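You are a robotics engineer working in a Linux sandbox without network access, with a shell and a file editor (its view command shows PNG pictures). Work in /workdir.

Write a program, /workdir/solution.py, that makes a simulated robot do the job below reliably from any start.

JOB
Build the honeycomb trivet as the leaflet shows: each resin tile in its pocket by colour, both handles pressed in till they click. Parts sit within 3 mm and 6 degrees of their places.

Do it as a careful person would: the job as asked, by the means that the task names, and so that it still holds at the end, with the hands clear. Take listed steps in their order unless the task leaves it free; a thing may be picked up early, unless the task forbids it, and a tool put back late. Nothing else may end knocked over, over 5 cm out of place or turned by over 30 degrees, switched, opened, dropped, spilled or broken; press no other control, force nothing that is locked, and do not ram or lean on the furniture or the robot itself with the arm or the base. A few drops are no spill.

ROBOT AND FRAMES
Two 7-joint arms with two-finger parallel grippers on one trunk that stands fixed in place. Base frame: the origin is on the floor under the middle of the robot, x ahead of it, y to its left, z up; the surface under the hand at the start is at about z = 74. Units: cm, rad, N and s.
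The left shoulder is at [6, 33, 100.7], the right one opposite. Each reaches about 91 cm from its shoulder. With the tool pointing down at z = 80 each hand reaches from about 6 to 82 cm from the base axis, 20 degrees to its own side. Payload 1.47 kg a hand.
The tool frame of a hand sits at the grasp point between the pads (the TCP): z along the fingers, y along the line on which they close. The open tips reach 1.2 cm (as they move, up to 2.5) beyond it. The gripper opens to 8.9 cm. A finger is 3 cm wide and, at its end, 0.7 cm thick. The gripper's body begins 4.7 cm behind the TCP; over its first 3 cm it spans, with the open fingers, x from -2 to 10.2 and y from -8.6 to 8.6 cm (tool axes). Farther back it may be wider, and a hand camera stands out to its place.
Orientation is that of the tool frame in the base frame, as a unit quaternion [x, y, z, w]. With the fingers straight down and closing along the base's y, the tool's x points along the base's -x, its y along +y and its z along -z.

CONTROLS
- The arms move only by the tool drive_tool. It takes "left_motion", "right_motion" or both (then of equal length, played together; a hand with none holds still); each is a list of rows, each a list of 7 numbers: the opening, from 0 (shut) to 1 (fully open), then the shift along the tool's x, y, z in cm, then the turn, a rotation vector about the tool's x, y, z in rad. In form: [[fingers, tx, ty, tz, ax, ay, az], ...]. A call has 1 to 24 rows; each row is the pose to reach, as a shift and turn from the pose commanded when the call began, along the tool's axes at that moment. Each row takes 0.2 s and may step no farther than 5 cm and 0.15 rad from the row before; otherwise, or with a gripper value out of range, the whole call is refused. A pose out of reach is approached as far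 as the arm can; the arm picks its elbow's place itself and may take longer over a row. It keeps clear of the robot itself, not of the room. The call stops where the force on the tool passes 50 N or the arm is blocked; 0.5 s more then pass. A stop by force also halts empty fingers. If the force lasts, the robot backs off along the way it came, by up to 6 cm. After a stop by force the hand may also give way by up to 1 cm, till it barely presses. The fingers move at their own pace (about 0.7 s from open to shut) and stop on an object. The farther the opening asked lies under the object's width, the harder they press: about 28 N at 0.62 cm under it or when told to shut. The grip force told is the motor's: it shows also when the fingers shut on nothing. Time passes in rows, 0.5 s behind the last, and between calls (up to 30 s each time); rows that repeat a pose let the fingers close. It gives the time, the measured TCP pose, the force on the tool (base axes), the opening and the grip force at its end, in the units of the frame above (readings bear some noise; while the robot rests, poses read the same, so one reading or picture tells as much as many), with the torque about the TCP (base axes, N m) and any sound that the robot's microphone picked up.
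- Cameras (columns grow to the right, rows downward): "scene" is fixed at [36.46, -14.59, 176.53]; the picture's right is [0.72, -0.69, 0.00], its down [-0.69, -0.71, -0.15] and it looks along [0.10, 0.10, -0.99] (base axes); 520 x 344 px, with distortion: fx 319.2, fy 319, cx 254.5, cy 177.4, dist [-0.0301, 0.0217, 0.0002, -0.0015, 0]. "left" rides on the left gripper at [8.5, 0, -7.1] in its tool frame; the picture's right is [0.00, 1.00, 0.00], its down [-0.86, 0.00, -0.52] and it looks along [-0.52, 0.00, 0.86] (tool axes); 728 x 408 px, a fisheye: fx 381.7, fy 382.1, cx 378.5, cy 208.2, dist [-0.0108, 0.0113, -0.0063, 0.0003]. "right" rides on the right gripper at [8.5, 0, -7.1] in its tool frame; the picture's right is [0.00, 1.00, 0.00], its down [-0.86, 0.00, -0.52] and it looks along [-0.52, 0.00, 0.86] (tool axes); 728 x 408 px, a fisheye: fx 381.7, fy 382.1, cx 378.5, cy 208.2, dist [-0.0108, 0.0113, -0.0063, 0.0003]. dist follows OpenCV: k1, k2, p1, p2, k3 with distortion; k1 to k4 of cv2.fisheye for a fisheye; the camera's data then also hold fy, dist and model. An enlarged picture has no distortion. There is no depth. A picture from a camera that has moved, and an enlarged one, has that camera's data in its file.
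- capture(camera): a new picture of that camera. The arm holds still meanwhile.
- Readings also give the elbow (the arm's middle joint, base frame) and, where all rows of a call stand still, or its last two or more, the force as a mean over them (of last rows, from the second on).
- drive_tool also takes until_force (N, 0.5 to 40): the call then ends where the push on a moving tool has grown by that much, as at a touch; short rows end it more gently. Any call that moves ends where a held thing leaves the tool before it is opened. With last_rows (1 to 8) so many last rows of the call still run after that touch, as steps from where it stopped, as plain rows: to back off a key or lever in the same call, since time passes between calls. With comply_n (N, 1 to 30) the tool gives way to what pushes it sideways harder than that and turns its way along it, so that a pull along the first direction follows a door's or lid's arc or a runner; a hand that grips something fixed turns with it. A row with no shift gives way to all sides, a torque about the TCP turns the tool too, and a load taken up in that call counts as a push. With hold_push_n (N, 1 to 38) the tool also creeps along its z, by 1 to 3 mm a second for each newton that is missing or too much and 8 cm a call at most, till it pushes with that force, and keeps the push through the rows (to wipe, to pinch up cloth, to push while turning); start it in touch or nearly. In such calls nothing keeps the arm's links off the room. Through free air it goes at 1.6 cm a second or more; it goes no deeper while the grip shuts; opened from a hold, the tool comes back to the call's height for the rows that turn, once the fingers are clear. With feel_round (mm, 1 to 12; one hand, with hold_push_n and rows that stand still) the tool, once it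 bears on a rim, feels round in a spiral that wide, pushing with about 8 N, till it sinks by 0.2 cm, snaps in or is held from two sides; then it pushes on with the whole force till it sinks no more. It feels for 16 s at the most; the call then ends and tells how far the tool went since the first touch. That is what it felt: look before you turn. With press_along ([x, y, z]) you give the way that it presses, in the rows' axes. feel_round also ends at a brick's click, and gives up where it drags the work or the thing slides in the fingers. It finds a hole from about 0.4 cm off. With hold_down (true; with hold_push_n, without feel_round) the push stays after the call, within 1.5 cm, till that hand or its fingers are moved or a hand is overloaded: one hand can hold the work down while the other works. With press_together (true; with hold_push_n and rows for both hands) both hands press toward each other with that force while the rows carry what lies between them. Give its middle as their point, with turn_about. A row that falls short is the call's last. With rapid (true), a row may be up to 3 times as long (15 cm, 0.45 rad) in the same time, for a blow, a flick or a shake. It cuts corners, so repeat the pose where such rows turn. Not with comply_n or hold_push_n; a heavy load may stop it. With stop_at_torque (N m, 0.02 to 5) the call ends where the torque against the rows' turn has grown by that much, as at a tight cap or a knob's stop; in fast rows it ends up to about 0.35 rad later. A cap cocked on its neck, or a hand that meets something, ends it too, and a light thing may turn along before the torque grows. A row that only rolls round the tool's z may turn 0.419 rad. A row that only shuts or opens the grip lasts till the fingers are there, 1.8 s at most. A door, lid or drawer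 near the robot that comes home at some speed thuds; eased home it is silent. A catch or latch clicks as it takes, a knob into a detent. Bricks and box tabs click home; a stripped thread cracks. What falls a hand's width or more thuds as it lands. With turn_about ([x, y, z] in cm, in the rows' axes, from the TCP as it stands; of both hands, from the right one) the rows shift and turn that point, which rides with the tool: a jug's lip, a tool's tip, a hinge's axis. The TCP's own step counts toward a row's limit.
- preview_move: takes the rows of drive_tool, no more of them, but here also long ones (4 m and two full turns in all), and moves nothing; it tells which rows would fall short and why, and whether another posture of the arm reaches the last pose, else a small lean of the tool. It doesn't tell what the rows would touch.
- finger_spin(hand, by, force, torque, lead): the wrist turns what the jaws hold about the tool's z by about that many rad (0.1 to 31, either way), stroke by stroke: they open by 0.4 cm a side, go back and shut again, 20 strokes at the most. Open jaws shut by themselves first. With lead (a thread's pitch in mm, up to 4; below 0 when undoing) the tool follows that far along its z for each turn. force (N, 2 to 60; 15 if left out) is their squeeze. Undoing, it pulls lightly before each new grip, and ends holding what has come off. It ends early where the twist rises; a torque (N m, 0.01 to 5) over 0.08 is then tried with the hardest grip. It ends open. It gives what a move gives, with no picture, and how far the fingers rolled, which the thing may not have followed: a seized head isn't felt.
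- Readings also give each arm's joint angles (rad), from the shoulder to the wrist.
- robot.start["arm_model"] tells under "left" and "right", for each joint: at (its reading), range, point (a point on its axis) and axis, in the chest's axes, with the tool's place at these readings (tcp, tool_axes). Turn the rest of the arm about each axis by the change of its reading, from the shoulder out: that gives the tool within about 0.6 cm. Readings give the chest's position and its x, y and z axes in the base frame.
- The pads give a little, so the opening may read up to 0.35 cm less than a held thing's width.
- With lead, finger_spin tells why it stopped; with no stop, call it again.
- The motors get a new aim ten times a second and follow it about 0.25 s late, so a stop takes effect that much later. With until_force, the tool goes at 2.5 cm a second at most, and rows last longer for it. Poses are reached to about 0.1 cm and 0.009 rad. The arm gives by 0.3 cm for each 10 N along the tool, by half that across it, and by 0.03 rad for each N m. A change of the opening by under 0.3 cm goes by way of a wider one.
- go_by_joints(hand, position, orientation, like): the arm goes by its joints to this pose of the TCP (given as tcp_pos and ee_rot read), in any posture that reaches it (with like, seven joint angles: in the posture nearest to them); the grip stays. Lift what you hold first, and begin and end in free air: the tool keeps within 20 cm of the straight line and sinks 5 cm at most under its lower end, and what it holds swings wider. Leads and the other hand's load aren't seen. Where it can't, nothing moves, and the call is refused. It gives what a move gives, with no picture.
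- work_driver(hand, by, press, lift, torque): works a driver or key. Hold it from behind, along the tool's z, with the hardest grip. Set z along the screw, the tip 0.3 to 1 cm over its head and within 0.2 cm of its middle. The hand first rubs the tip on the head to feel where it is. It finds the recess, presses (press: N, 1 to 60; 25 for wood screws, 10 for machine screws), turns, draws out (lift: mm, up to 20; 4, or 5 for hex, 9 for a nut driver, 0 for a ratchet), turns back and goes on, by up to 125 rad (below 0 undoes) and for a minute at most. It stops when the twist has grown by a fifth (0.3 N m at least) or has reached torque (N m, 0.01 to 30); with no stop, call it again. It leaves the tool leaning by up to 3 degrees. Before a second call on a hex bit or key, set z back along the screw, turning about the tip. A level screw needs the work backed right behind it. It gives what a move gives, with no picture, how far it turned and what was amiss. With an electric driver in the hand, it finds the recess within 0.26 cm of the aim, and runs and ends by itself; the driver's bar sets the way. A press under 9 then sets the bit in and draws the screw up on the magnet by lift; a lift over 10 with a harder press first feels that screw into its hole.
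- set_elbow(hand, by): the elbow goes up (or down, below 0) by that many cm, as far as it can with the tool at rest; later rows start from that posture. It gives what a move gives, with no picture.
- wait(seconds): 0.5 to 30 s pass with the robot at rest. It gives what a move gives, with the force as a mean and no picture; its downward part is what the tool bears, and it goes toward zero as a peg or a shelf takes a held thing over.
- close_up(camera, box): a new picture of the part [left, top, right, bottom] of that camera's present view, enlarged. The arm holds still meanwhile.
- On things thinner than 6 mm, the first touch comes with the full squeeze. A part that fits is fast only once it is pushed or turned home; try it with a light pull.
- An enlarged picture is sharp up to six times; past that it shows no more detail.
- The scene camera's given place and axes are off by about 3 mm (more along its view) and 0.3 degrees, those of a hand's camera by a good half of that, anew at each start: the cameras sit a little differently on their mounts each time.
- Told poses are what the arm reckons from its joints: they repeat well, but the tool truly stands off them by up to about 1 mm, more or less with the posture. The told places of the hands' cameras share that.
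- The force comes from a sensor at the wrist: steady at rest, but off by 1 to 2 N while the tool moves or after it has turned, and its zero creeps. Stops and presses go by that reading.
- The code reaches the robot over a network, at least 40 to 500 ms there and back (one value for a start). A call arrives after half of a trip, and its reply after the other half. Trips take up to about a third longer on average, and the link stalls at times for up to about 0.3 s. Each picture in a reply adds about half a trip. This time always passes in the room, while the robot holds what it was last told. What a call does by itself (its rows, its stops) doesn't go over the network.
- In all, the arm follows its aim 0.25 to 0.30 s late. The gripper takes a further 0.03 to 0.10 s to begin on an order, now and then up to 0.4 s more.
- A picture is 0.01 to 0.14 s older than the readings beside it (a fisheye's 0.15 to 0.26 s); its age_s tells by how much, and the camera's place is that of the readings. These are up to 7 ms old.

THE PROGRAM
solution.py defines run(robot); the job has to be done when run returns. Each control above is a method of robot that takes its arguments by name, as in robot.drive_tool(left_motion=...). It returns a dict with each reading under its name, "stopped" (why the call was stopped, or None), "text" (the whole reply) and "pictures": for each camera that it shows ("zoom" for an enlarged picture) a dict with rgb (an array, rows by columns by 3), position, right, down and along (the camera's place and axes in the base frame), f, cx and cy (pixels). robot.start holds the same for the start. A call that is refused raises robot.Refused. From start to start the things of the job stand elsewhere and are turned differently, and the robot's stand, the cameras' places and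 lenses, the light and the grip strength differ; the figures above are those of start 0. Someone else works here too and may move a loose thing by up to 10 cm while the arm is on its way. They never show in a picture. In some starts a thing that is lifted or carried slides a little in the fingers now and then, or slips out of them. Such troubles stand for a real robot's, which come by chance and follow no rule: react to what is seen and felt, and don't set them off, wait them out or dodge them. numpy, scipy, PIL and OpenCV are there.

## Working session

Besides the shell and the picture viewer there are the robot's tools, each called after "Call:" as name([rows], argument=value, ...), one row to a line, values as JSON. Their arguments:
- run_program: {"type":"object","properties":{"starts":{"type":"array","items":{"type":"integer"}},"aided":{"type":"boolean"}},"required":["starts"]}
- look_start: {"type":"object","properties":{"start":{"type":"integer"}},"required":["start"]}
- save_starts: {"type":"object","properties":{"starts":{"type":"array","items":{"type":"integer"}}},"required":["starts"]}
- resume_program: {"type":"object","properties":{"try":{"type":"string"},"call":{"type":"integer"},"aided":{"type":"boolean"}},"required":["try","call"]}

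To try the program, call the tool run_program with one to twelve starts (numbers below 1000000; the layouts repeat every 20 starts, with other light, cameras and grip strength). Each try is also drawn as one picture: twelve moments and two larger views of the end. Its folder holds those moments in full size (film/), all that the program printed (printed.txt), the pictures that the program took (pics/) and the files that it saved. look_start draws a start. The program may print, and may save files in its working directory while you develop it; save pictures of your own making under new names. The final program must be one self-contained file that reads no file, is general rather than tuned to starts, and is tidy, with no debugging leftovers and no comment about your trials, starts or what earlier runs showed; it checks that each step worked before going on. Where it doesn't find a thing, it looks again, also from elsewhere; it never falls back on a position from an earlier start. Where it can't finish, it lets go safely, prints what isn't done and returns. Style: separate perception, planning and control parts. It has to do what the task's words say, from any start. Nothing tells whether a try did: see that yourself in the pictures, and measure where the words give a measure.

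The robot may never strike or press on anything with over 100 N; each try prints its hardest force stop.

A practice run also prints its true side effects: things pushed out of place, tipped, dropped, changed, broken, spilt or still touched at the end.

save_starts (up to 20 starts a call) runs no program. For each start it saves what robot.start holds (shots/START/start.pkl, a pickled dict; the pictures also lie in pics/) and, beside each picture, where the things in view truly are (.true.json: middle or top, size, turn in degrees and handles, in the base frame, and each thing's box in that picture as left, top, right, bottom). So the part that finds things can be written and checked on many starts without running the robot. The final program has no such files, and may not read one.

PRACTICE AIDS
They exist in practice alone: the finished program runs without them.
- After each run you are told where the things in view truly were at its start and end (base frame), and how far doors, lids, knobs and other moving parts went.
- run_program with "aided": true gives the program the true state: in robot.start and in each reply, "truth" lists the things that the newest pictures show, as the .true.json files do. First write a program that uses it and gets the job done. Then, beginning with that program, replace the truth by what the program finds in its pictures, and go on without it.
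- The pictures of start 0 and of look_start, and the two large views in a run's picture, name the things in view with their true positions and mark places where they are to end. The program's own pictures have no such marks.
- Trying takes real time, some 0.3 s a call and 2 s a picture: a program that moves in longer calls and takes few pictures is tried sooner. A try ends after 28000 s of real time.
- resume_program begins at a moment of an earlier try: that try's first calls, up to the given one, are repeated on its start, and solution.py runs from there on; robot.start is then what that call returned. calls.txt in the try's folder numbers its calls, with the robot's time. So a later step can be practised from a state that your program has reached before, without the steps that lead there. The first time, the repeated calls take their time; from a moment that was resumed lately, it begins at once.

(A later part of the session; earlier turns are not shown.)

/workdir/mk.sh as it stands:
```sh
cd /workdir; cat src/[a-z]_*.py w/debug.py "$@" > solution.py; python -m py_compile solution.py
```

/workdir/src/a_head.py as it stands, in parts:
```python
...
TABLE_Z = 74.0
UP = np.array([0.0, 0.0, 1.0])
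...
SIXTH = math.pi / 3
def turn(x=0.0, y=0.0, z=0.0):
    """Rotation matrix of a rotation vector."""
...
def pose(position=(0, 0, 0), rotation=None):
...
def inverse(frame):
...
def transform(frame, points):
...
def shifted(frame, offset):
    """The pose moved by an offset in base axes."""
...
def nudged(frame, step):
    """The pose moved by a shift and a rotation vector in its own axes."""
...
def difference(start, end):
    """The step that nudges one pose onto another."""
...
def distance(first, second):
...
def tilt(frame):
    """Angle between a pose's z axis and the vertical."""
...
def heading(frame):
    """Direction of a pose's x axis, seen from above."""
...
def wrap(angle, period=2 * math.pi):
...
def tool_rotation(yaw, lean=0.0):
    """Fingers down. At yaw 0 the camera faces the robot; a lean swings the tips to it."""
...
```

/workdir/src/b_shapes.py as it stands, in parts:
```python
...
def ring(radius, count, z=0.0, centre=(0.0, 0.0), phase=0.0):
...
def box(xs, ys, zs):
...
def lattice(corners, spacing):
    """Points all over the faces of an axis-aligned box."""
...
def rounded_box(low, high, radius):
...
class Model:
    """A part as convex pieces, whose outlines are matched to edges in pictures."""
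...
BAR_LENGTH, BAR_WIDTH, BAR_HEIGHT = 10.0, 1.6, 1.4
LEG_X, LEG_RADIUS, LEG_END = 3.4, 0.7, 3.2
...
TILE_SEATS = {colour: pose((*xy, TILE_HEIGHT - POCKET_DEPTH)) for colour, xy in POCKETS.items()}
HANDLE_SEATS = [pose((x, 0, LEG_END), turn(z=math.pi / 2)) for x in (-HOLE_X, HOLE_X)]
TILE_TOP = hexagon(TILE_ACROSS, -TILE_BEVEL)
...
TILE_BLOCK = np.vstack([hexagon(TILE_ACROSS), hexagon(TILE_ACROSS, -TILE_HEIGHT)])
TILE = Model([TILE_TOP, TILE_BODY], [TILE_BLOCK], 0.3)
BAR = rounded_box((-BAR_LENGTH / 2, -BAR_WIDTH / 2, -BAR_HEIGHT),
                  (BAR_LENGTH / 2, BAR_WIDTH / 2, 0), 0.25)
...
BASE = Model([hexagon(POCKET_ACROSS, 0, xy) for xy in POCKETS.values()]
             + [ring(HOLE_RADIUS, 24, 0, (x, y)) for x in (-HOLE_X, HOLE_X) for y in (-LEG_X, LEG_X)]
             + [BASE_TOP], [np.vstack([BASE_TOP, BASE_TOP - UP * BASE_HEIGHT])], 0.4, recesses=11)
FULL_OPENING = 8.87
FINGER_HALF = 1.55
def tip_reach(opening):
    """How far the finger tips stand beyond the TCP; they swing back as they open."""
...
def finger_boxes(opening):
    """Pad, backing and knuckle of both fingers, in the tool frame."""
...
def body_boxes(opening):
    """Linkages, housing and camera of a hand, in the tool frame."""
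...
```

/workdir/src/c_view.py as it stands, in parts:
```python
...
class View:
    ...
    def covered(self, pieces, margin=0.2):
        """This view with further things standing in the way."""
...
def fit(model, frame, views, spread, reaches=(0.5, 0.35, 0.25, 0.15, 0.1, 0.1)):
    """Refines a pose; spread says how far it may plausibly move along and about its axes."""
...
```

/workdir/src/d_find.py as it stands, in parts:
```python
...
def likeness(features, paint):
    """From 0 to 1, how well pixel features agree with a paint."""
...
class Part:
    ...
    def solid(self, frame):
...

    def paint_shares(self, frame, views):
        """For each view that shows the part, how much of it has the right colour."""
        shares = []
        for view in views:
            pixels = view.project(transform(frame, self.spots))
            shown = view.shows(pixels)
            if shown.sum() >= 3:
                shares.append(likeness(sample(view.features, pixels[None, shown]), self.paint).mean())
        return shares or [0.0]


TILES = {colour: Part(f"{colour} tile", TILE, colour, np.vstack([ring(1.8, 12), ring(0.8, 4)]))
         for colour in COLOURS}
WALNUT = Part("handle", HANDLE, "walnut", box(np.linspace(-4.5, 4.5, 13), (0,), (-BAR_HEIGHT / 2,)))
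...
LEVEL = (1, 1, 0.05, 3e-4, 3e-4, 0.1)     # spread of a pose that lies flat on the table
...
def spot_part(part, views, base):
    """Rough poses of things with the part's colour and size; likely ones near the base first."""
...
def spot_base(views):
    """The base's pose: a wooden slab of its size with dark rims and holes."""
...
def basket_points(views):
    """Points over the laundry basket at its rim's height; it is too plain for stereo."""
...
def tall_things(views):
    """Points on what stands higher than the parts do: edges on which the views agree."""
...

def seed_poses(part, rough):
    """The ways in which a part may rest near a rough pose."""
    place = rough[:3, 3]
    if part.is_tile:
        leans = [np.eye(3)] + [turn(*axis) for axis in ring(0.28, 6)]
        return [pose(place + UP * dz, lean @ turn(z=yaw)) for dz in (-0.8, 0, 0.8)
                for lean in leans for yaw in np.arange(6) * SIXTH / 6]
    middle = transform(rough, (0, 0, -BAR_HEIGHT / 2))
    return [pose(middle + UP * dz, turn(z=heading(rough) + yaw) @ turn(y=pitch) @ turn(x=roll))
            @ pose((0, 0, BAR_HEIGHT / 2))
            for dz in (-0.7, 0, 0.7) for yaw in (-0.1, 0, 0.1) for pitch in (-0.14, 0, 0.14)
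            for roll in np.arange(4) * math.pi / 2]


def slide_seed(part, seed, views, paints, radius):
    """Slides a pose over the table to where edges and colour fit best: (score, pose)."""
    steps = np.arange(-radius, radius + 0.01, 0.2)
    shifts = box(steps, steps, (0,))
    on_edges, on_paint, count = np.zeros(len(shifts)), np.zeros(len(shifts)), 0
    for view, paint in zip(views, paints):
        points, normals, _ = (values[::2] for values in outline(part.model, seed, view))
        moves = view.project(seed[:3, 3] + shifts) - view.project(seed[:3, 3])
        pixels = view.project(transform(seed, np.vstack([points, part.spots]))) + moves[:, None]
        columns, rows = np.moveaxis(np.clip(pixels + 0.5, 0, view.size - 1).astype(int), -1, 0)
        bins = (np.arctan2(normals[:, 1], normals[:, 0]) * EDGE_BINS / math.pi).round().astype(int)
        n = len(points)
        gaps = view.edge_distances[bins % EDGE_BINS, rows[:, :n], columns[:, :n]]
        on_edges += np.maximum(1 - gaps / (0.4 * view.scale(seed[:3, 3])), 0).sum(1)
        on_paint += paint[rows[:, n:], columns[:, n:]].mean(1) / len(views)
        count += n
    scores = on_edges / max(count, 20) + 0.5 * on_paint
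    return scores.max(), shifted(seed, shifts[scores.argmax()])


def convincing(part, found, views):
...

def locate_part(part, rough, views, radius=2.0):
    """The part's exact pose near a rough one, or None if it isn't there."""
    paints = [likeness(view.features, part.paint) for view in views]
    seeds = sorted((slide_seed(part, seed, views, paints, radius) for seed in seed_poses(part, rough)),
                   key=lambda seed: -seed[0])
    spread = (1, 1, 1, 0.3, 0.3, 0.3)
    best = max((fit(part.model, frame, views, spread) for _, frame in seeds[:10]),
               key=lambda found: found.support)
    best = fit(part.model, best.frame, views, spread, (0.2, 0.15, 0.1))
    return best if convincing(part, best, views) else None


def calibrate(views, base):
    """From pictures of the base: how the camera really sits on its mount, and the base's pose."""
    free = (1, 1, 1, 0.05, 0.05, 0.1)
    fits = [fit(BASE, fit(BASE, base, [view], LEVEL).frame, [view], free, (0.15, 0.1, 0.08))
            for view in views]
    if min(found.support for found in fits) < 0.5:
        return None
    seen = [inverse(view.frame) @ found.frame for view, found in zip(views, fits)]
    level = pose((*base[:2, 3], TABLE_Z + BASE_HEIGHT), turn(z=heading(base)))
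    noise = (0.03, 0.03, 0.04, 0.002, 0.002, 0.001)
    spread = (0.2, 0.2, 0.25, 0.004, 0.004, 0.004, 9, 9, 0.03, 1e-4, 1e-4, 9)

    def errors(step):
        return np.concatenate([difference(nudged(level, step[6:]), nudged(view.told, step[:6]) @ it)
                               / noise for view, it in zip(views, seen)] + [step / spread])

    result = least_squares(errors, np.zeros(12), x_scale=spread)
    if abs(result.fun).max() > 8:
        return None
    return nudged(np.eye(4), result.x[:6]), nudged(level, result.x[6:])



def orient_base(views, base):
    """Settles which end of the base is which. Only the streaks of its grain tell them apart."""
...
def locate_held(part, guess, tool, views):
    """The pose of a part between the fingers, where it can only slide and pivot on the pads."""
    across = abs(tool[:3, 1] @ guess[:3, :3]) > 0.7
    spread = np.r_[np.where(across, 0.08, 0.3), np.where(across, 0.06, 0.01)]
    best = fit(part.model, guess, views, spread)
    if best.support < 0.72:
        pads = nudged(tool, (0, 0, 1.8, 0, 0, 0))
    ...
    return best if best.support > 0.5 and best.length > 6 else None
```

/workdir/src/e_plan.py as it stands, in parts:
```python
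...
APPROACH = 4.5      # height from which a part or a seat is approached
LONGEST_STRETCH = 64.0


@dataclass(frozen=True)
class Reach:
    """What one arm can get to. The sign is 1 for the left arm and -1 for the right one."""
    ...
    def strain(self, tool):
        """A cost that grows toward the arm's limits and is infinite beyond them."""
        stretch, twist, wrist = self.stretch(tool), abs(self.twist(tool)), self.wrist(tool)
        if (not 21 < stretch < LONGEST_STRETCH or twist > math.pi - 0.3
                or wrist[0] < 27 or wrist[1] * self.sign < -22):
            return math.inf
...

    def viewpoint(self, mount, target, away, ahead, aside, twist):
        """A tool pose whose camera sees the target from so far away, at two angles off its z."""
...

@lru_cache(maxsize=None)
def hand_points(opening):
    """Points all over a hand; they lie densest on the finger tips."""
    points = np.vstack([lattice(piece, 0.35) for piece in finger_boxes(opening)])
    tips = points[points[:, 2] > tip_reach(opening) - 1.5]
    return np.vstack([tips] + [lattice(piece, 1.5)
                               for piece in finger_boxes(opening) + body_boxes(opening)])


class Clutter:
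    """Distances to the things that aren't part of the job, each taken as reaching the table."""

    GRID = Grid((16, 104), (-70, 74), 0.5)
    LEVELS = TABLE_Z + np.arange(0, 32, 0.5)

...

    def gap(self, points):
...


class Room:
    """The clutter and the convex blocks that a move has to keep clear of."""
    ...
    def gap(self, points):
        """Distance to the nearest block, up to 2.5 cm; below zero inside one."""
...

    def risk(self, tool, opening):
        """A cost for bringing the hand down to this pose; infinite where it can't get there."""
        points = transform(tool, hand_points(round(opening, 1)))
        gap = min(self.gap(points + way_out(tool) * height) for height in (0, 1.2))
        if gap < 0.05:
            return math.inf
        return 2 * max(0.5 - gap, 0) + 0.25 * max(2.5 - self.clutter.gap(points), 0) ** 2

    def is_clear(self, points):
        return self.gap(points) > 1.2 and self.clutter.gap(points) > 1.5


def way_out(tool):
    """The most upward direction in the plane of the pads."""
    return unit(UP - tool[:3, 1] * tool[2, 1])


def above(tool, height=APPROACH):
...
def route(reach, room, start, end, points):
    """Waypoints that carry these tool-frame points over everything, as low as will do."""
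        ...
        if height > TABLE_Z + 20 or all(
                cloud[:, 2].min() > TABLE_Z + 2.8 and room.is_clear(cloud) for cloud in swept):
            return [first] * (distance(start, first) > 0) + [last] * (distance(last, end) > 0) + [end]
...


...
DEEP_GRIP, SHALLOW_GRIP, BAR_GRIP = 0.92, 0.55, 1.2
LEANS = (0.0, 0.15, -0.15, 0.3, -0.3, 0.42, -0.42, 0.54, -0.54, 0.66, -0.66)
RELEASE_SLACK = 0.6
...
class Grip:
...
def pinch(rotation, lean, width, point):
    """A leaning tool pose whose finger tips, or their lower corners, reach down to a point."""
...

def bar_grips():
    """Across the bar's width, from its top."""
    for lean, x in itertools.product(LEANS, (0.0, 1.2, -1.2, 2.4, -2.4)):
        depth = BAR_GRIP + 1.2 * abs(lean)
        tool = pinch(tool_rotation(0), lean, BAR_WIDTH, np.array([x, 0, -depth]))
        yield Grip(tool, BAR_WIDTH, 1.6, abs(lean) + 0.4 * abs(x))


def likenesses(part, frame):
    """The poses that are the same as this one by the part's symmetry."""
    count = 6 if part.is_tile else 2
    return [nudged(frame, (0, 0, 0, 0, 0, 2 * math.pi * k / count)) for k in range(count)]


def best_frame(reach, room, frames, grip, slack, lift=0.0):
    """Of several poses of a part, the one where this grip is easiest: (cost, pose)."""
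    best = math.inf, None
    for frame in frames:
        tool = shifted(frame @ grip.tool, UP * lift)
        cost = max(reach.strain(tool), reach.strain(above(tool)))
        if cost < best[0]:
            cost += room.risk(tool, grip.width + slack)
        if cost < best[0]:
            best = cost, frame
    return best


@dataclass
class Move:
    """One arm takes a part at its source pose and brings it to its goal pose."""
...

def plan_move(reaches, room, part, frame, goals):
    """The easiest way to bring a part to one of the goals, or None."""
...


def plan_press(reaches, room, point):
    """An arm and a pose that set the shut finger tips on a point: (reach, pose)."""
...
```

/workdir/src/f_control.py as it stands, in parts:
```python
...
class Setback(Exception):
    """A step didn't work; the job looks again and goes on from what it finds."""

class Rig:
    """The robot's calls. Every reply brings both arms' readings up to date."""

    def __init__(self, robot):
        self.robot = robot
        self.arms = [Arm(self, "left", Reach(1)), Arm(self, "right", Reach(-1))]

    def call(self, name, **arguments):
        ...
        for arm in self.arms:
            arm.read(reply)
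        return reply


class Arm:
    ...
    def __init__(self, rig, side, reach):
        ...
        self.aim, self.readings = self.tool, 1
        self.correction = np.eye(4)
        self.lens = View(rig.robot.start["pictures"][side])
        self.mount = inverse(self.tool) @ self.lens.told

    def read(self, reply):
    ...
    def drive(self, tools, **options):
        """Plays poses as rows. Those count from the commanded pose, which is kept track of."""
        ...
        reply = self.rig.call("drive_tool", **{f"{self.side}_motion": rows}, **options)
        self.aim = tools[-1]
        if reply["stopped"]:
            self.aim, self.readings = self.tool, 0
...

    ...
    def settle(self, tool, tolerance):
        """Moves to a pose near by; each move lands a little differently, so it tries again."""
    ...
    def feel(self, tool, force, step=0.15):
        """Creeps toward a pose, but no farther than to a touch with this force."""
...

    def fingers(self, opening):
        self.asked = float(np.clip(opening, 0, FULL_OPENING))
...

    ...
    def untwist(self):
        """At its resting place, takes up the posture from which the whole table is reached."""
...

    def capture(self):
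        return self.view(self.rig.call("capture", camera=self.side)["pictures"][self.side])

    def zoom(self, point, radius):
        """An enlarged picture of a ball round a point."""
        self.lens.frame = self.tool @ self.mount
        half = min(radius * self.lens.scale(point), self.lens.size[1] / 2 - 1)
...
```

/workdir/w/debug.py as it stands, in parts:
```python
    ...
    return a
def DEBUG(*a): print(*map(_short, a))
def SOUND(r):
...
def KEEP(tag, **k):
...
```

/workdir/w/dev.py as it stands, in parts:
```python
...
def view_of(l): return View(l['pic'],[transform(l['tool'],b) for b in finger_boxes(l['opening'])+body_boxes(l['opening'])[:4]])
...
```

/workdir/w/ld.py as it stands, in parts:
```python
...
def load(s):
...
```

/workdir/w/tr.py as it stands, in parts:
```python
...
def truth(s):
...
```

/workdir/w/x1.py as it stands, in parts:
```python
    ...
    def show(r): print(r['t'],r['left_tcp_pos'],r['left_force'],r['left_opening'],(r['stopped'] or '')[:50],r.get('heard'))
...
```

```bash
cd /workdir && python - <<'E'
p='src/b_shapes.py'; s=open(p).read()
s=s.replace("BAR = rounded_box(","SEATED_TILE = Model([TILE_TOP], [TILE_BLOCK], 0.3)\nBAR = rounded_box(")
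open(p,'w').write(s)

p='src/d_find.py'; s=open(p).read()
s=s.replace('''    def paint_shares(''','''    def lowest(self, frame):
        return np.vstack(self.solid(frame))[:, 2].min()

    def likenesses(self, frame):
        """The poses that are the same as this one by the part's symmetry."""
        count = 6 if self.is_tile else 2
        return [nudged(frame, (0, 0, 0, 0, 0, 2 * math.pi * k / count)) for k in range(count)]

    def offset(self, frame, goal):
        """The smallest step from a goal to the pose or one of its likenesses."""
        return min((difference(goal, like) for like in self.likenesses(frame)),
                   key=lambda step: np.linalg.norm(step[3:]))

    def paint_shares(''')
a=s.index("def seed_poses("); b=s.index("def slide_seed(")
s=s[:a]+'''def seed_poses(part, rough):
    """For each way in which a part may rest, some poses of that kind near a rough one."""
    heights = (-0.8, 0, 0.8)
    if part.is_tile:
        place, yaws = rough[:3, 3], np.arange(6) * SIXTH / 6
        flat = [pose(place + UP * dz, turn(z=yaw)) for dz in heights for yaw in yaws]
        leaning = [pose(seed[:3, 3], turn(*axis) @ seed[:3, :3]) for seed in flat for axis in ring(0.28, 6)]
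        on_edge = [pose((*place[:2], TABLE_Z + z), turn(z=yaw) @ turn(y=math.pi / 2)) @ pose(UP)
                   for z in (2.4, 3.3, 5.0) for yaw in np.arange(16) * math.pi / 8]
        return [flat, leaning, on_edge]
    middle = transform(rough, (0, 0, -BAR_HEIGHT / 2))
    return [[pose(middle + UP * dz, turn(z=heading(rough) + yaw) @ turn(y=pitch) @ turn(x=roll))
             @ pose((0, 0, BAR_HEIGHT / 2))
             for dz in heights for yaw in (-0.1, 0, 0.1) for pitch in (-0.3, -0.14, 0, 0.14, 0.3)]
            for roll in np.arange(4) * math.pi / 2]


'''+s[b:]
a=s.index("def locate_part("); b=s.index("def calibrate(")
s=s[:a]+'''def locate_part(part, rough, views, radius=2.0):
    """The part's exact pose near a rough one, or None if it isn't there."""
    def merit(found):
        """Parts don't sink into the table, and seldom lie high above it or askew."""
        height = part.lowest(found.frame) - TABLE_Z
        return (found.support - max(0.08 * (height - 1.3), 0.5 * (-0.3 - height), 0)
                - min(tilt(found.frame), 0.05))

    paints = [likeness(view.features, part.paint) for view in views]
    spread, fits = (1, 1, 1, 0.3, 0.3, 0.3), []
    for seeds in seed_poses(part, rough):
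        slid = sorted((slide_seed(part, seed, views, paints, radius) for seed in seeds
                       if part.lowest(seed) > TABLE_Z - 0.9), key=lambda seed: -seed[0])
        fits += [fit(part.model, frame, views, spread) for _, frame in slid[:5]]
        fits += [fit(part.model, frame, views, (1, 1, 1, 1e-3, 1e-3, 0.3))
                 for frame in [frame for _, frame in slid if tilt(frame) < 0.01][:2]]
    best = max(fits, key=merit)
    return best if convincing(part, best, views) else None


'''+s[b:]
s=s.replace('''    spread = np.r_[np.where(across, 0.08, 0.3), np.where(across, 0.06, 0.01)]
''','''    spread = np.r_[np.where(across, 0.08, 0.3), np.where(across, 0.06, 0.015)]
''')
open(p,'w').write(s)

p='src/e_plan.py'; s=open(p).read()
s=s.replace("twist > math.pi - 0.3\n                or","twist > math.pi - 0.3\n                or tool[2, 2] > -0.6 or")
a=s.index("@lru_cache"); b=s.index("class Clutter")
s=s[:a]+'''@lru_cache(maxsize=None)
def hand_points(opening):
    """Points all over the fingers, densest on their tips, and points over the rest of the hand."""
    dense = np.vstack([lattice(piece, 0.35) for piece in finger_boxes(opening)])
    fingers = [dense[dense[:, 2] > tip_reach(opening) - 1.5]]
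    fingers += [lattice(piece, 1.0) for piece in finger_boxes(opening)]
    return np.vstack(fingers), np.vstack([lattice(piece, 1.5) for piece in body_boxes(opening)])


def hand_blocks(tool, opening):
    return [transform(tool, piece) for piece in finger_boxes(opening) + body_boxes(opening)]


'''+s[b:]
a=s.index("    def risk("); b=s.index("    def is_clear(")
s=s[:a]+'''    def risk(self, tool, opening):
        """A cost for bringing the hand down to this pose; infinite where it can't get there."""
        fingers, body = (transform(tool, points) for points in hand_points(round(opening, 1)))
        near, far = (min(self.gap(points + way_out(tool) * height) for height in (0, 1.5))
                     for points in (fingers, body))
        far = min(far, body[:, 2].min() - TABLE_Z - BOARDS_HEIGHT)
        if near < 0.05 or far < 0.4:
            return math.inf
        return (2 * max(0.5 - near, 0) + max(1.5 - far, 0)
                + 0.25 * max(2.2 - self.clutter.gap(np.vstack([fingers, body])), 0) ** 2)

'''+s[b:]
s=s.replace('''> 1.5


def way_out''','''> 1.5

    def free_spots(self):
        """Places on the table with room round them; first those that both arms reach best."""
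        disc = np.vstack([ring(6.0, 16), ring(3.0, 8), ring(0.0, 1)])
        spots = box(np.arange(38, 66, 3), np.arange(-30, 31, 3), (TABLE_Z + 1.0,))
        return sorted((spot for spot in spots if self.is_clear(spot + disc)),
                      key=lambda spot: math.hypot(spot[0] - 42, spot[1]))


def way_out''')
s=s.replace("LONGEST_STRETCH = 64.0\n","LONGEST_STRETCH = 64.0\nBOARDS_HEIGHT = 1.8     # of the parts' boards with their racks\n").replace("TABLE_Z + 2.8 and","TABLE_Z + BOARDS_HEIGHT + 1 and")
a=s.index("def bar_grips("); b=s.index("def best_frame(")
s=s[:a]+'''def bar_grips():
    """Across the bar's width, from its top."""
    for lean, x in itertools.product(LEANS, (0.0, 1.4, -1.4, 2.4, -2.4)):
        for depth, slack, cost in ((BAR_GRIP, 1.6, 0.0), (BAR_GRIP - 0.3, 0.9, 0.3)):
            point = np.array([x, 0, -depth - 1.2 * abs(lean)])
            yield Grip(pinch(tool_rotation(0), lean, BAR_WIDTH, point), BAR_WIDTH, slack,
                       cost + 1.5 * abs(lean) + 0.4 * abs(x))


def leg_grips():
    """On a leg of a handle that lies on its side; a lean keeps the tips off what the pegs touch."""
    for x, camera, lean in itertools.product((-LEG_X, LEG_X), (1, -1), (0.42, 0.25, 0.0)):
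        rotation = turn(x=-math.pi / 2) @ tool_rotation(camera * math.pi / 2, camera * lean)
        corner = (-camera * FINGER_HALF, 0, tip_reach(2 * LEG_RADIUS))
        point = (x, -0.55, -BAR_HEIGHT - 0.22 - 1.35 * math.tan(lean))
        yield Grip(pose(point, rotation) @ inverse(pose(corner)), 2 * LEG_RADIUS, 1.4, 2.1 - 5 * lean)


def lies_on_side(part, frame):
    return not part.is_tile and 0.7 < tilt(frame) < 2.4


def grips_for(part, frame):
    grips = tile_grips if part.is_tile else leg_grips if lies_on_side(part, frame) else bar_grips
    return sorted(grips(), key=lambda grip: grip.cost)


'''+s[b:]
a=s.index("def plan_move("); b=s.index("def plan_press(")
s=s[:a]+'''def plan_move(reaches, room, part, frame, goals, room_at_source=None):
    """The easiest way to bring a part to one of the goals, or None."""
    sources = part.likenesses(frame)
    goals = [like for goal in goals for like in part.likenesses(goal)]
    best, lowest = None, math.inf
    for grip, reach in itertools.product(grips_for(part, frame), reaches):
        if grip.cost >= lowest:
            break
        taking, source = best_frame(reach, room_at_source or room, sources, grip, grip.slack)
        if grip.cost + taking < lowest:
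            placing, goal = best_frame(reach, room, goals, grip, RELEASE_SLACK, grip.drop)
            if grip.cost + taking + placing < lowest:
                lowest = grip.cost + taking + placing
                best = Move(reach, grip, source, goal, lowest)
    return best


def plan_handover(reaches, room, part, frame, goals):
    """Two moves that stand a lying handle up: one hand holds it out, the other takes its bar."""
    plans = []
    for (giver, taker), yaw in itertools.product(itertools.permutations(reaches), (0.0, 0.4, -0.4)):
        meeting = pose((46, 0, TABLE_Z + 12), turn(z=yaw) @ turn(x=0.56 * giver.sign))
        giving = plan_move([giver], room, part, frame, [meeting])
        if giving:
            hand = hand_blocks(giving.goal @ giving.grip.tool, giving.grip.width + RELEASE_SLACK)
            taking = plan_move([taker], room, part, meeting, goals, Room(room.clutter, hand))
            if taking:
                plans.append((giving.cost + taking.cost + abs(yaw), giving, taking))
    return min(plans, key=lambda plan: plan[0])[1:] if plans else None


def plan_relay(reaches, room, part, frame):
    """A move to a free place, for a part that can't be brought to its seat from where it is."""
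    level = turn(x=math.pi / 2 * lies_on_side(part, frame))
    height = -part.lowest(pose(rotation=level))
    for spot in room.free_spots()[:12]:
        goals = [pose(spot + UP * height, turn(z=yaw) @ level) for yaw in np.arange(4) * math.pi / 2]
        move = plan_move(reaches, room, part, frame, goals)
        if move:
            return move
    return None


'''+s[b:]
open(p,'w').write(s)

p='src/f_control.py'; s=open(p).read()
s=s.replace('''        self.robot = robot
''','''        self.robot = robot
        self.sounds = ""
''').replace('''            arm.read(reply)
''','''            arm.read(reply)
        self.sounds += f" {reply.get('heard') or ''}"
''').replace('''        self.aim = tools[-1]
''','''        self.aim, self.still = tools[-1], False
''').replace('''        self.correction = np.eye(4)
''','''        self.still = True
        self.correction = np.eye(4)
''').replace('''    def capture(self):
''','''    def come_to_rest(self):
        if not self.still:
            self.rig.call("wait", seconds=0.6)
            self.still = True

    def capture(self):
        self.come_to_rest()
''').replace('''        self.lens.frame = self.tool''','''        self.come_to_rest()
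        self.lens.frame = self.tool''').replace('''    def fingers(''','''    def work_in(self, force):
        """Pushes down and feels round until what is held sinks or snaps in."""
        self.drive([self.aim] * 3, hold_push_n=force, feel_round=3,
                   press_along=(-self.tool[2, :3]).tolist())
        self.aim, self.readings = self.tool, 0

    def tug(self):
        """Pulls up a little and gives way again; the force that held the hand back."""
        low = self.aim
        forces = [self.drive([tool] * 4)[f"{self.side}_force"][2] for tool in (shifted(low, 0.3 * UP), low)]
        DEBUG(" tug", *forces)
        return min(forces[1], 0.5) - forces[0]

    def fingers(''')
open(p,'w').write(s)
E
cat > src/g_job.py <<'E'


# =============================================================================
# The job
# =============================================================================

# Stations from which an arm pictures its half of the table: x, y, z, yaw and lean.
# The second round is for what the first one didn't show.
SURVEYS = (((53, 38, 108, 0.6, 0.1), (67, 27, 104, 0.35, 0.05), (61, 9, 105, 0.1, 0.05),
            (50, 20, 108, 0.2, 0.1), (40, 7, 110, 0.0, 0.15), (39, 30, 110, 0.5, 0.15)),
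           ((43, 50, 108, 1.0, 0.2), (60, 44, 106, 0.8, 0.0), (64, 16, 103, 1.3, 0.0),
            (57, -2, 104, 0.9, 0.0), (44, 2, 108, 0.9, 0.1), (38, 18, 108, 0.3, 0.3)))
REACHES = (Reach(1), Reach(-1))
TRIES = 7               # for each part
SEAT_TOLERANCE = (0.3, math.radians(6))


@dataclass(eq=False)
class Item:
    """A part of the kit and what is known of it."""
    part: Part
    frame: np.ndarray = None    # None while it isn't found
    seat: np.ndarray = None     # its place on the base, once it is there
    home: bool = False          # a tile lies flat in its pocket, a handle has clicked
    tries: int = 0


class Bench:
    """What is known of the table, and the looking that keeps it up to date."""

    def __init__(self, rig):
        self.arms = rig.arms
        self.items = [Item(part) for part in (*TILES.values(), WALNUT, WALNUT)]
        self.base = None
        self.clutter = Clutter(np.zeros((0, 3)))
        self.snags = []         # blocks where the fingers met something unseen
        self.calibrated = False

    def blocks(self, without=None):
        return [block for item in self.items if item is not without and item.frame is not None
                for block in item.part.solid(item.frame)]

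    def room(self, without=None):
        base = [] if self.base is None else [transform(self.base, BASE.blocks[0])]
        return Room(self.clutter, self.blocks(without) + base + self.snags)

    def seats(self, item):
        """The places on the base that are open to an item."""
        if item.part.is_tile:
            return [TILE_SEATS[item.part.paint]]
        return [seat for seat in HANDLE_SEATS
                if all(other.seat is not seat for other in self.items if other is not item)]

    def set_base(self, frame):
        self.base = frame
        for item in self.items:
            if item.seat is not None:
                item.frame = frame @ item.seat

    # ---- Getting about ----

    def arm(self, reach):
        """An arm in a good posture, with the other one out of its way."""
        for arm in sorted(self.arms, key=lambda arm: arm.reach == reach):
            wound_up = abs(arm.joints[2]) > 1.2
            if (arm.reach != reach or wound_up) and distance(arm.tool, arm.reach.rest) > 3:
                self.travel(arm, arm.reach.rest)
            if wound_up:
                arm.untwist()
        return arm

    def arm_near(self, frame):
        return self.arm(Reach(1 if frame[1, 3] > 0 else -1))

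    def travel(self, arm, tool, held=None):
        points = np.vstack(hand_points(round(max(arm.opening, arm.asked), 1)))[::3]
        if held:
            hold = inverse(arm.tool) @ held.frame
            points = np.vstack([points, transform(hold, lattice(np.vstack(held.part.model.blocks), 1))])
        arm.move(*route(arm.reach, self.room(held), arm.aim, tool, points))
        if held:
            held.frame = arm.tool @ hold

    def look(self, arm, frame, radius, *viewpoint):
        """An enlarged picture from a viewpoint, taken between the open fingers."""
        arm.asked = FULL_OPENING
        self.travel(arm, arm.reach.viewpoint(arm.mount, frame[:3, 3], *viewpoint))
        return arm.zoom(frame[:3, 3], radius)

    # ---- Finding things ----

    def survey(self, stations):
        views = []
        for reach in REACHES:
            arm = self.arm(reach)
            arm.asked = 0.45
            for x, y, z, yaw, lean in stations:
                self.travel(arm, pose((x, y * reach.sign, z), tool_rotation(yaw * reach.sign, lean)))
                views.append(arm.capture())
        return views

    def take_stock(self):
        """Finds the base, the clutter and every part whose place isn't known."""
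        self.snags = []
        for stations in SURVEYS:
            views = self.survey(stations)
            KEEP("survey", views=views)
            if stations is SURVEYS[0]:
                self.clutter = Clutter(np.vstack([basket_points(views), tall_things(views)]))
            if self.find_base(views) and self.find_parts(views):
                return
        if not self.calibrated:
            raise Setback("the base wasn't found")

    def find_base(self, views):
        if not self.calibrated:
            self.base = spot_base(views)
            self.calibrated = all(self.calibrate(self.arm(reach)) for reach in REACHES[::-1])
            return self.calibrated
        found = fit(BASE, self.base, [view.covered(self.blocks()) for view in views], LEVEL)
        DEBUG("base again", difference(self.base, found.frame), found.support)
        if found.support < 0.4:
            frame = spot_base(views)
            backward = abs(wrap(heading(frame) - heading(self.base))) > math.pi / 2
            found.frame = nudged(frame, (0, 0, 0, 0, 0, math.pi * backward))
        self.set_base(found.frame)
        return True

    def calibrate(self, arm):
        views = [self.look(arm, self.base, 16, away, 0.4, aside * arm.reach.sign, twist)
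                 for away, aside, twist in ((33, 0, 0.6), (30, 0, 2.6), (24, -0.25, 1.2))]
        result = calibrate(views, self.base)
        KEEP("cal", views=views, base=self.base)
        if result:
            arm.correction, base = result
            for view in views:
                view.frame = view.told @ arm.correction
            self.base = orient_base(views, base)
            DEBUG("base", self.base[:3, 3], math.degrees(heading(self.base)))
        return bool(result)

    def find_parts(self, views):
        for item in self.items:
            if item.frame is not None and np.median(item.part.paint_shares(item.frame, views)) < 0.35:
                item.frame, item.seat, item.home = None, None, False
        lost = [item for item in self.items if item.frame is None]
        places = {part.name: spot_part(part, views, self.base)
                  for part in {item.part.name: item.part for item in lost}.values()}
        for _ in range(4):
            leads = [(item, places[item.part.name].pop(0)) for item in lost
                     if item.frame is None and places[item.part.name]]
            for item, rough in sorted(leads, key=lambda lead: -lead[1][1, 3]):
                self.examine(item, rough)
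        return all(item.frame is not None for item in lost)

    def examine(self, item, rough):
        """Looks for an item from close by, and notes where it is, if it is there."""
        part, arm = item.part, self.arm_near(rough)
        views = [self.look(arm, rough, 7 if part.is_tile else 9, 26, 0.38, aside, 0.8)
                 for aside in (-0.35, 0.35)]
        item.frame, item.seat, item.home = None, None, False
        found = locate_part(part, rough, views)
        KEEP("exam", views=views, part=part.name, rough=rough, frame=found and found.frame)
        DEBUG(part.name, found and (found.frame[:3, 3], tilt(found.frame), found.support))
        if found and not any(other.part is part and other.frame is not None
                             and distance(other.frame, found.frame) < 1.2 for other in self.items):
            item.frame = found.frame

    def inspect(self, arm):
        """Pictures the trivet; for each item on a seat, its offset from it, or None if it's gone."""
        views = [self.look(arm, self.base, 15, 31, 0.42, aside, 0.8) for aside in (-0.3, 0.3)]
        KEEP("check", views=views, base=self.base, seats=[(i.part.name, i.seat) for i in self.items if i.seat is not None], blocks=self.blocks())
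        self.track_base(views)
        for view in views:      # so that offsets count from the base as each picture shows it
            seen = fit(BASE, self.base, [view.covered(self.blocks())], STEADY, (0.2, 0.1, 0.1))
            view.frame = self.base @ inverse(seen.frame) @ view.frame
        offsets = {item: seated_offset(item.part, self.base @ item.seat, views)
                   for item in self.items if item.seat is not None}
        DEBUG(" seen", *[None if o is None else (np.linalg.norm(o[:3]), np.linalg.norm(o[3:])) for o in offsets.values()])
        return offsets

    def track_base(self, views):
        found = fit(BASE, self.base, [view.covered(self.blocks()) for view in views], STEADY)
        DEBUG(" base", difference(self.base, found.frame)[:3], found.support, round(found.length))
        if found.support < 0.45:
            raise Lost("the base isn't where it was")
        self.set_base(found.frame)


class Job:
    """Puts the parts in, in the leaflet's order, and checks each step."""

    def __init__(self, robot):
        self.rig = Rig(robot)
        self.bench = Bench(self.rig)
        self.held = {}          # arm: item

    # ---- Taking and letting go ----

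    def grasp(self, arm, item, move, cover=()):
        """From just above a part: looks once more, goes down and shuts the fingers."""
        part, grip = item.part, move.grip
        view = arm.zoom(move.source[:3, 3], 7).covered(cover)
        found = fit(part.model, move.source, [view], (0.25, 0.25, 0.2, 0.02, 0.02, 0.04))
        DEBUG(" pre", difference(move.source, found.frame), found.support, round(found.length), part.paint_shares(found.frame, [view])[0])
        KEEP("pre", views=[view], part=part.name, guess=move.source, frame=found.frame, blocks=self.bench.blocks(item))
        if found.support < 0.5:
            raise Setback(f"the {part.name} isn't where it was")
        tool = found.frame @ grip.tool
        arm.settle(above(tool, 2.0), 0.15)
        arm.feel(tool, 5, 0.3)
        if distance(arm.tool, tool) > 0.4:
            self.bench.snags += hand_blocks(arm.tool, arm.opening)[0:4:3]
            raise Setback(f"something is in the way beside the {part.name}")
        arm.fingers(grip.width - 0.8)
        DEBUG(" grip", arm.opening, difference(tool, arm.tool)[:3])
        if abs(arm.opening - grip.width) > 0.4:
            raise Setback(f"the fingers missed the {part.name}")
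        item.frame, self.held[arm] = found.frame, item

    def take(self, item, move):
        arm = self.bench.arm(move.reach)
        DEBUG(item.part.name, arm.side, "lean", math.pi - tilt(move.source @ move.grip.tool), move.grip.drop, move.cost)
        arm.asked = move.grip.width + move.grip.slack
        self.bench.travel(arm, above(move.source @ move.grip.tool))
        self.grasp(arm, item, move)
        return arm

    def lift(self, arm, item):
        hold = inverse(arm.tool) @ item.frame
        arm.move(above(arm.aim), step=1.5)
        item.frame = arm.tool @ hold

    def let_go(self, arm, slack=RELEASE_SLACK):
        arm.fingers(arm.opening + slack)
        self.held.pop(arm, None)
        arm.move(above(arm.aim), step=1.5)

    def check_hold(self, arm, item):
        """Measures how a part sits in the fingers now; gives the picture."""
        view = arm.zoom(item.frame[:3, 3], 7)
        found = arm.holds and locate_held(item.part, item.frame, arm.tool, [view])
        KEEP("held", views=[view], part=item.part.name, guess=item.frame, frame=found and found.frame, tool=arm.tool)
        if not found:
            raise Setback(f"the {item.part.name} isn't in the fingers as it should be")
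        DEBUG(" held", difference(item.frame, found.frame), found.support, round(found.length))
        item.frame = found.frame
        return view

    def set_down(self, arm, item, spots):
        """Lowers a held part onto the first of the spots that the arm can reach."""
        foot = np.array([*item.frame[:2, 3], item.part.lowest(item.frame)])
        for tool in (shifted(arm.tool, spot - foot + 2 * UP) for spot in spots):
            if arm.reach.strain(tool) < math.inf:
                self.bench.travel(arm, tool, item)
                break
        arm.feel(shifted(arm.aim, UP * (TABLE_Z - 0.2 - item.part.lowest(item.frame))), 4, 0.25)
        self.let_go(arm, 1.2)

    def hand_over(self, item, giving, taking):
        """Passes a lying handle from one hand to the other, which gets it by the bar."""
        taker = self.bench.arm(taking.reach)
        giver = self.take(item, giving)
        self.lift(giver, item)
        self.bench.travel(giver, giving.goal @ giving.grip.tool, item)
        self.check_hold(giver, item)
        giver.move(giving.goal @ inverse(item.frame) @ giver.tool)
        aside = np.array([0.0, 14.0 * taker.reach.sign, 0.0])
        ready = above(taking.source @ taking.grip.tool)
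        taker.asked = taking.grip.width + taking.grip.slack
        taker.move(shifted(ready, aside + 8 * UP), ready)
        self.grasp(taker, item, taking, hand_blocks(giver.tool, giver.opening)[:6])
        giver.fingers(giver.opening + RELEASE_SLACK)
        del self.held[giver]
        back = nudged(giver.aim, (0, 0, -APPROACH, 0, 0, 0))
        giver.move(back, step=1.5)
        giver.move(shifted(back, 8 * UP - aside), giver.reach.rest)
        return taker

    # ---- Putting a part in ----

    def bring(self, arm, item, seat):
        """Carries a part over its seat and measures both; gives the tool pose that seats it."""
        bench = self.bench
        for _ in range(3):
            grip = Grip(inverse(item.frame) @ arm.tool, arm.opening, RELEASE_SLACK, 0.0)
            goal, drop = plan_landing(arm.reach, bench.room(item), item.part, grip, bench.base @ seat, item.frame)
            if goal is None:
                raise Setback(f"the {item.part.name} can't be seated the way it is held")
            if _ and abs(difference(above(goal @ grip.tool), arm.tool) / (1, 1, 1, 0.1, 0.1, 0.1)).max() < 1:
                break
            bench.travel(arm, above(goal @ grip.tool), item)
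            bench.track_base([self.check_hold(arm, item), arm.capture()])
        return goal @ grip.tool, drop

    def lower_tile(self, arm, tool, drop):
        arm.feel(above(tool, drop or -0.3), 4)
        if not drop and arm.tool[2, 3] - tool[2, 3] > 0.35:
            DEBUG(" RIM", difference(tool, arm.tool))
            arm.work_in(6)
        DEBUG(" in", difference(tool, arm.tool), drop)
        return arm.tool[2, 3] - tool[2, 3] < drop + 0.35

    def click_handle(self, arm, tool):
        """Presses a handle in; it is fast if it clicked and withstands a light pull."""
        before = len(self.rig.sounds)
        arm.feel(above(tool, -0.2), 4)
        DEBUG(" touch", difference(tool, arm.tool), self.rig.sounds[before:].split())
        for force in (10, 14):
            if "snap" not in self.rig.sounds[before:]:
                arm.work_in(force)
                DEBUG(" in", difference(tool, arm.tool), self.rig.sounds[before:].split())
        return arm.tug() > 2.0

    def put_in(self, arm, item, seat):
        for _ in range(3):
            tool, drop = self.bring(arm, item, seat)
            arm.move(above(tool, 2.6))
            arm.settle(above(tool, max(1.1, drop + 0.2)), 0.07)
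            if self.lower_tile(arm, tool, drop) if item.part.is_tile else self.click_handle(arm, tool):
                item.seat, item.frame, item.home = seat, self.bench.base @ seat, True
                self.let_go(arm)
                return
            item.frame = arm.tool @ inverse(tool) @ min(item.part.likenesses(self.bench.base @ seat), key=lambda f: abs(f - item.frame)[:3, :3].sum())
            self.lift(arm, item)
        raise Setback(f"the {item.part.name} wouldn't go in")

    def install(self, item):
        bench, part = self.bench, item.part
        seats = bench.seats(item)
        scene = (REACHES, bench.room(item), part, item.frame)
        goals = [bench.base @ seat for seat in seats]
        if lies_on_side(part, item.frame):
            moves = plan_handover(*scene, goals)
            arm, move = self.hand_over(item, *moves), moves[1]
        else:
            move = plan_move(*scene, goals)
            arm = self.take(item, move)
            self.lift(arm, item)
        self.put_in(arm, item, min(seats, key=lambda seat: distance(bench.base @ seat, move.goal)))
        bench.inspect(arm)

    def recover(self, item):
        for arm in self.rig.arms:
            if arm in self.held and arm.holds:
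                self.set_down(arm, item, self.bench.room(item).free_spots())
            elif arm.tool[2, 3] < TABLE_Z + 9:
                self.let_go(arm)
            self.held.pop(arm, None)
        self.bench.examine(item, item.frame)

    def build(self):
        bench = self.bench
        for arm in self.rig.arms:
            bench.travel(arm, arm.reach.rest)
            arm.untwist()
        bench.take_stock()
        for item in sorted(bench.items, key=lambda item: (not item.part.is_tile, not lies_on_side(item.part, item.frame))):
            while not item.home and item.tries < 3:
                item.tries += 1
                try:
                    if item.frame is None:
                        bench.take_stock()
                    self.install(item)
                except Setback as setback:
                    print("SETBACK", setback, self.rig.sounds.split())
                    self.recover(item)
                    if isinstance(setback, Lost):
                        bench.take_stock()
        for arm in self.rig.arms:
            bench.travel(arm, arm.reach.rest)
        print("END", [item.home for item in bench.items], self.rig.sounds.split())


def run(robot):
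    Job(robot).build()
E
cat >> src/d_find.py <<'E'


def seated_offset(part, goal, views):
    """The step from a seat to the part that lies there, or None if there is none."""
    model = SEATED_TILE if part.is_tile else part.model
    spread = (0.3, 0.3, 0.3, 0.1, 0.1, 0.1) if part.is_tile else (0.3, 0.3, 0.3, 0.01, 0.1, 0.1)
    found = fit(model, goal, views, spread)
    if found.support < 0.45 or max(part.paint_shares(found.frame, views)) < 0.35:
        return None
    return difference(goal, found.frame)
E
sed -i 's|^LEVEL = .*|&\nSTEADY = (0.3, 0.3, 0.15, 1e-3, 1e-3, 0.03)    # and of one that was measured before|' src/d_find.py
python - <<'E'
p='/workdir/src/e_plan.py'; s=open(p).read()
s=s.replace('''def plan_handover(''','''def plan_landing(reach, room, part, grip, goal, frame):
    """For a part in the hand: the likeness of its goal to go to, and the height to let go at."""
    likes = sorted(part.likenesses(goal), key=lambda like: abs(like - frame)[:3, :3].sum())
    for drop in (0.0, 0.4, 0.5, 0.6, 0.7, 0.8, 1.0, 1.2) if part.is_tile else (0.0,):
        for choice in (likes[:1], likes[1:]):
            _, best = best_frame(reach, room, choice, grip, RELEASE_SLACK, drop)
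            if best is not None:
                return best, drop
    return None, 0.0


def plan_handover(''')
open(p,'w').write(s)
p='/workdir/src/f_control.py'; s=open(p).read()
s=s.replace('''class Rig:''','''class Lost(Setback):
    """The table has changed so much that all of it has to be looked at again."""


class Rig:''')
open(p,'w').write(s)
p='/workdir/w/debug.py'; s=open(p).read()
s=s.replace("def DEBUG(*a): print(*map(_short, a))","""import builtins
def DEBUG(*a): builtins.print(*map(_short, a), file=open('debug.txt', 'a'))
def print(*a): builtins.print(*a); DEBUG(*a)""")
open(p,'w').write(s)
E
sh mk.sh; cd w; cat > t7.py <<'E'
from dev import *
for s in (22,27,31,52):
    log=load(s); T=truth(s%20); V=[view_of(l) for l in log if 'walnut' in l['tag'] and l['side']=='left'][:2]
    t=[t for t in T if 'walnut' in t['name'] and t['tilt']>30][0]
    ro=pose(np.add(t['centre'],(0,0,.7)),turn(z=math.radians({2:-7,7:18,11:-17,12:-5}[s%20]))); t0=time.time(); f=locate_part(WALNUT,ro,V)
    tb=[t for t in T if 'trivet base' in t['name']][0]; base=pose(np.add(tb['centre'],(0,0,1.3)),turn(z=math.radians(tb['yaw'])))
    room=Room(Clutter(np.zeros((0,3))),[transform(base,BASE.blocks[0])]); t1=time.time()
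    m=plan_handover(REACHES,room,WALNUT,f.frame,[base@x for x in HANDLE_SEATS])
    print(s,f.frame[:3,3],tilt(f.frame),f.support,t1-t0,time.time()-t1)
    for x in m: print('  ',x.reach,round(x.cost,2),x.grip.tool[:3,3],(x.source@x.grip.tool)[:3,[0,2]].T.ravel(),(x.goal@x.grip.tool)[:3,[0,2]].T.ravel())
E
OMP_NUM_THREADS=1 python t7.py
```

```text
22 [65.51  29.294 75.372] 1.4880482194908597 0.6922897696495056 1.733607530593872 0.03354978561401367Traceback (most recent call last):
  File "/workdir/w/t7.py", line 10, in <module>
    for x in m: print('  ',x.reach,round(x.cost,2),x.grip.tool[:3,3],(x.source@x.grip.tool)[:3,[0,2]].T.ravel(),(x.goal@x.grip.tool)[:3,[0,2]].T.ravel())
             ^
TypeError: 'NoneType' object is not iterable
```

```bash
cd /workdir && sed -i 's|tool_rotation(camera \* math.pi / 2, camera \* lean)|tool_rotation(-camera * math.pi / 2, camera * lean)|' src/e_plan.py && sh mk.sh; cd w; OMP_NUM_THREADS=1 python t7.py
```

```text
22 [65.51  29.294 75.372] 1.4880482194908597 0.6922897696495056 1.7168755531311035 0.1592249870300293
   Reach(sign=1) 0.0 [-3.4    2.325 -2.637] [ 0.006 -0.944  0.33   0.065 -0.329 -0.942] [-0.     0.83  -0.557 -0.    -0.557 -0.83 ]
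   Reach(sign=-1) 0.56 [-1.4   0.    1.25] [ 1.    -0.    -0.     0.     0.531 -0.847] [ 1. -0.  0.  0.  0. -1.]
27 [65.98  21.35  75.833] 1.6151095254172612 0.7911550402641296 1.8434600830078125 0.15956783294677734
   Reach(sign=1) 0.0 [-3.4    2.325 -2.637] [-0.29   0.846  0.448 -0.148  0.423 -0.894] [-0.     0.83  -0.557 -0.    -0.557 -0.83 ]
   Reach(sign=-1) 0.56 [-1.4   0.    1.25] [ 1.    -0.    -0.     0.     0.531 -0.847] [-0. -1.  0.  0.  0. -1.]
31 [61.567 29.756 75.199] 1.6635031702211411 0.6137216687202454 1.7055449485778809 0.17485356330871582
   Reach(sign=1) 0.0 [-3.4    2.325 -2.637] [-0.213 -0.845  0.49  -0.18  -0.459 -0.87 ] [-0.     0.83  -0.557 -0.    -0.557 -0.83 ]
   Reach(sign=-1) 0.56 [-1.4   0.    1.25] [ 1.    -0.    -0.     0.     0.531 -0.847] [ 0.999  0.035  0.     0.     0.    -1.   ]
52 [61.888 39.886 75.192] 1.4343698518621664 0.7701612710952759 1.8384613990783691 0.16095924377441406
   Reach(sign=1) 0.0 [-3.4    2.325 -2.637] [-0.125 -0.952  0.278  0.057 -0.287 -0.956] [-0.     0.83  -0.557 -0.    -0.557 -0.83 ]
   Reach(sign=-1) 0.56 [-1.4   0.    1.25] [ 1.    -0.    -0.     0.     0.531 -0.847] [-1.  0.  0.  0.  0. -1.]
```

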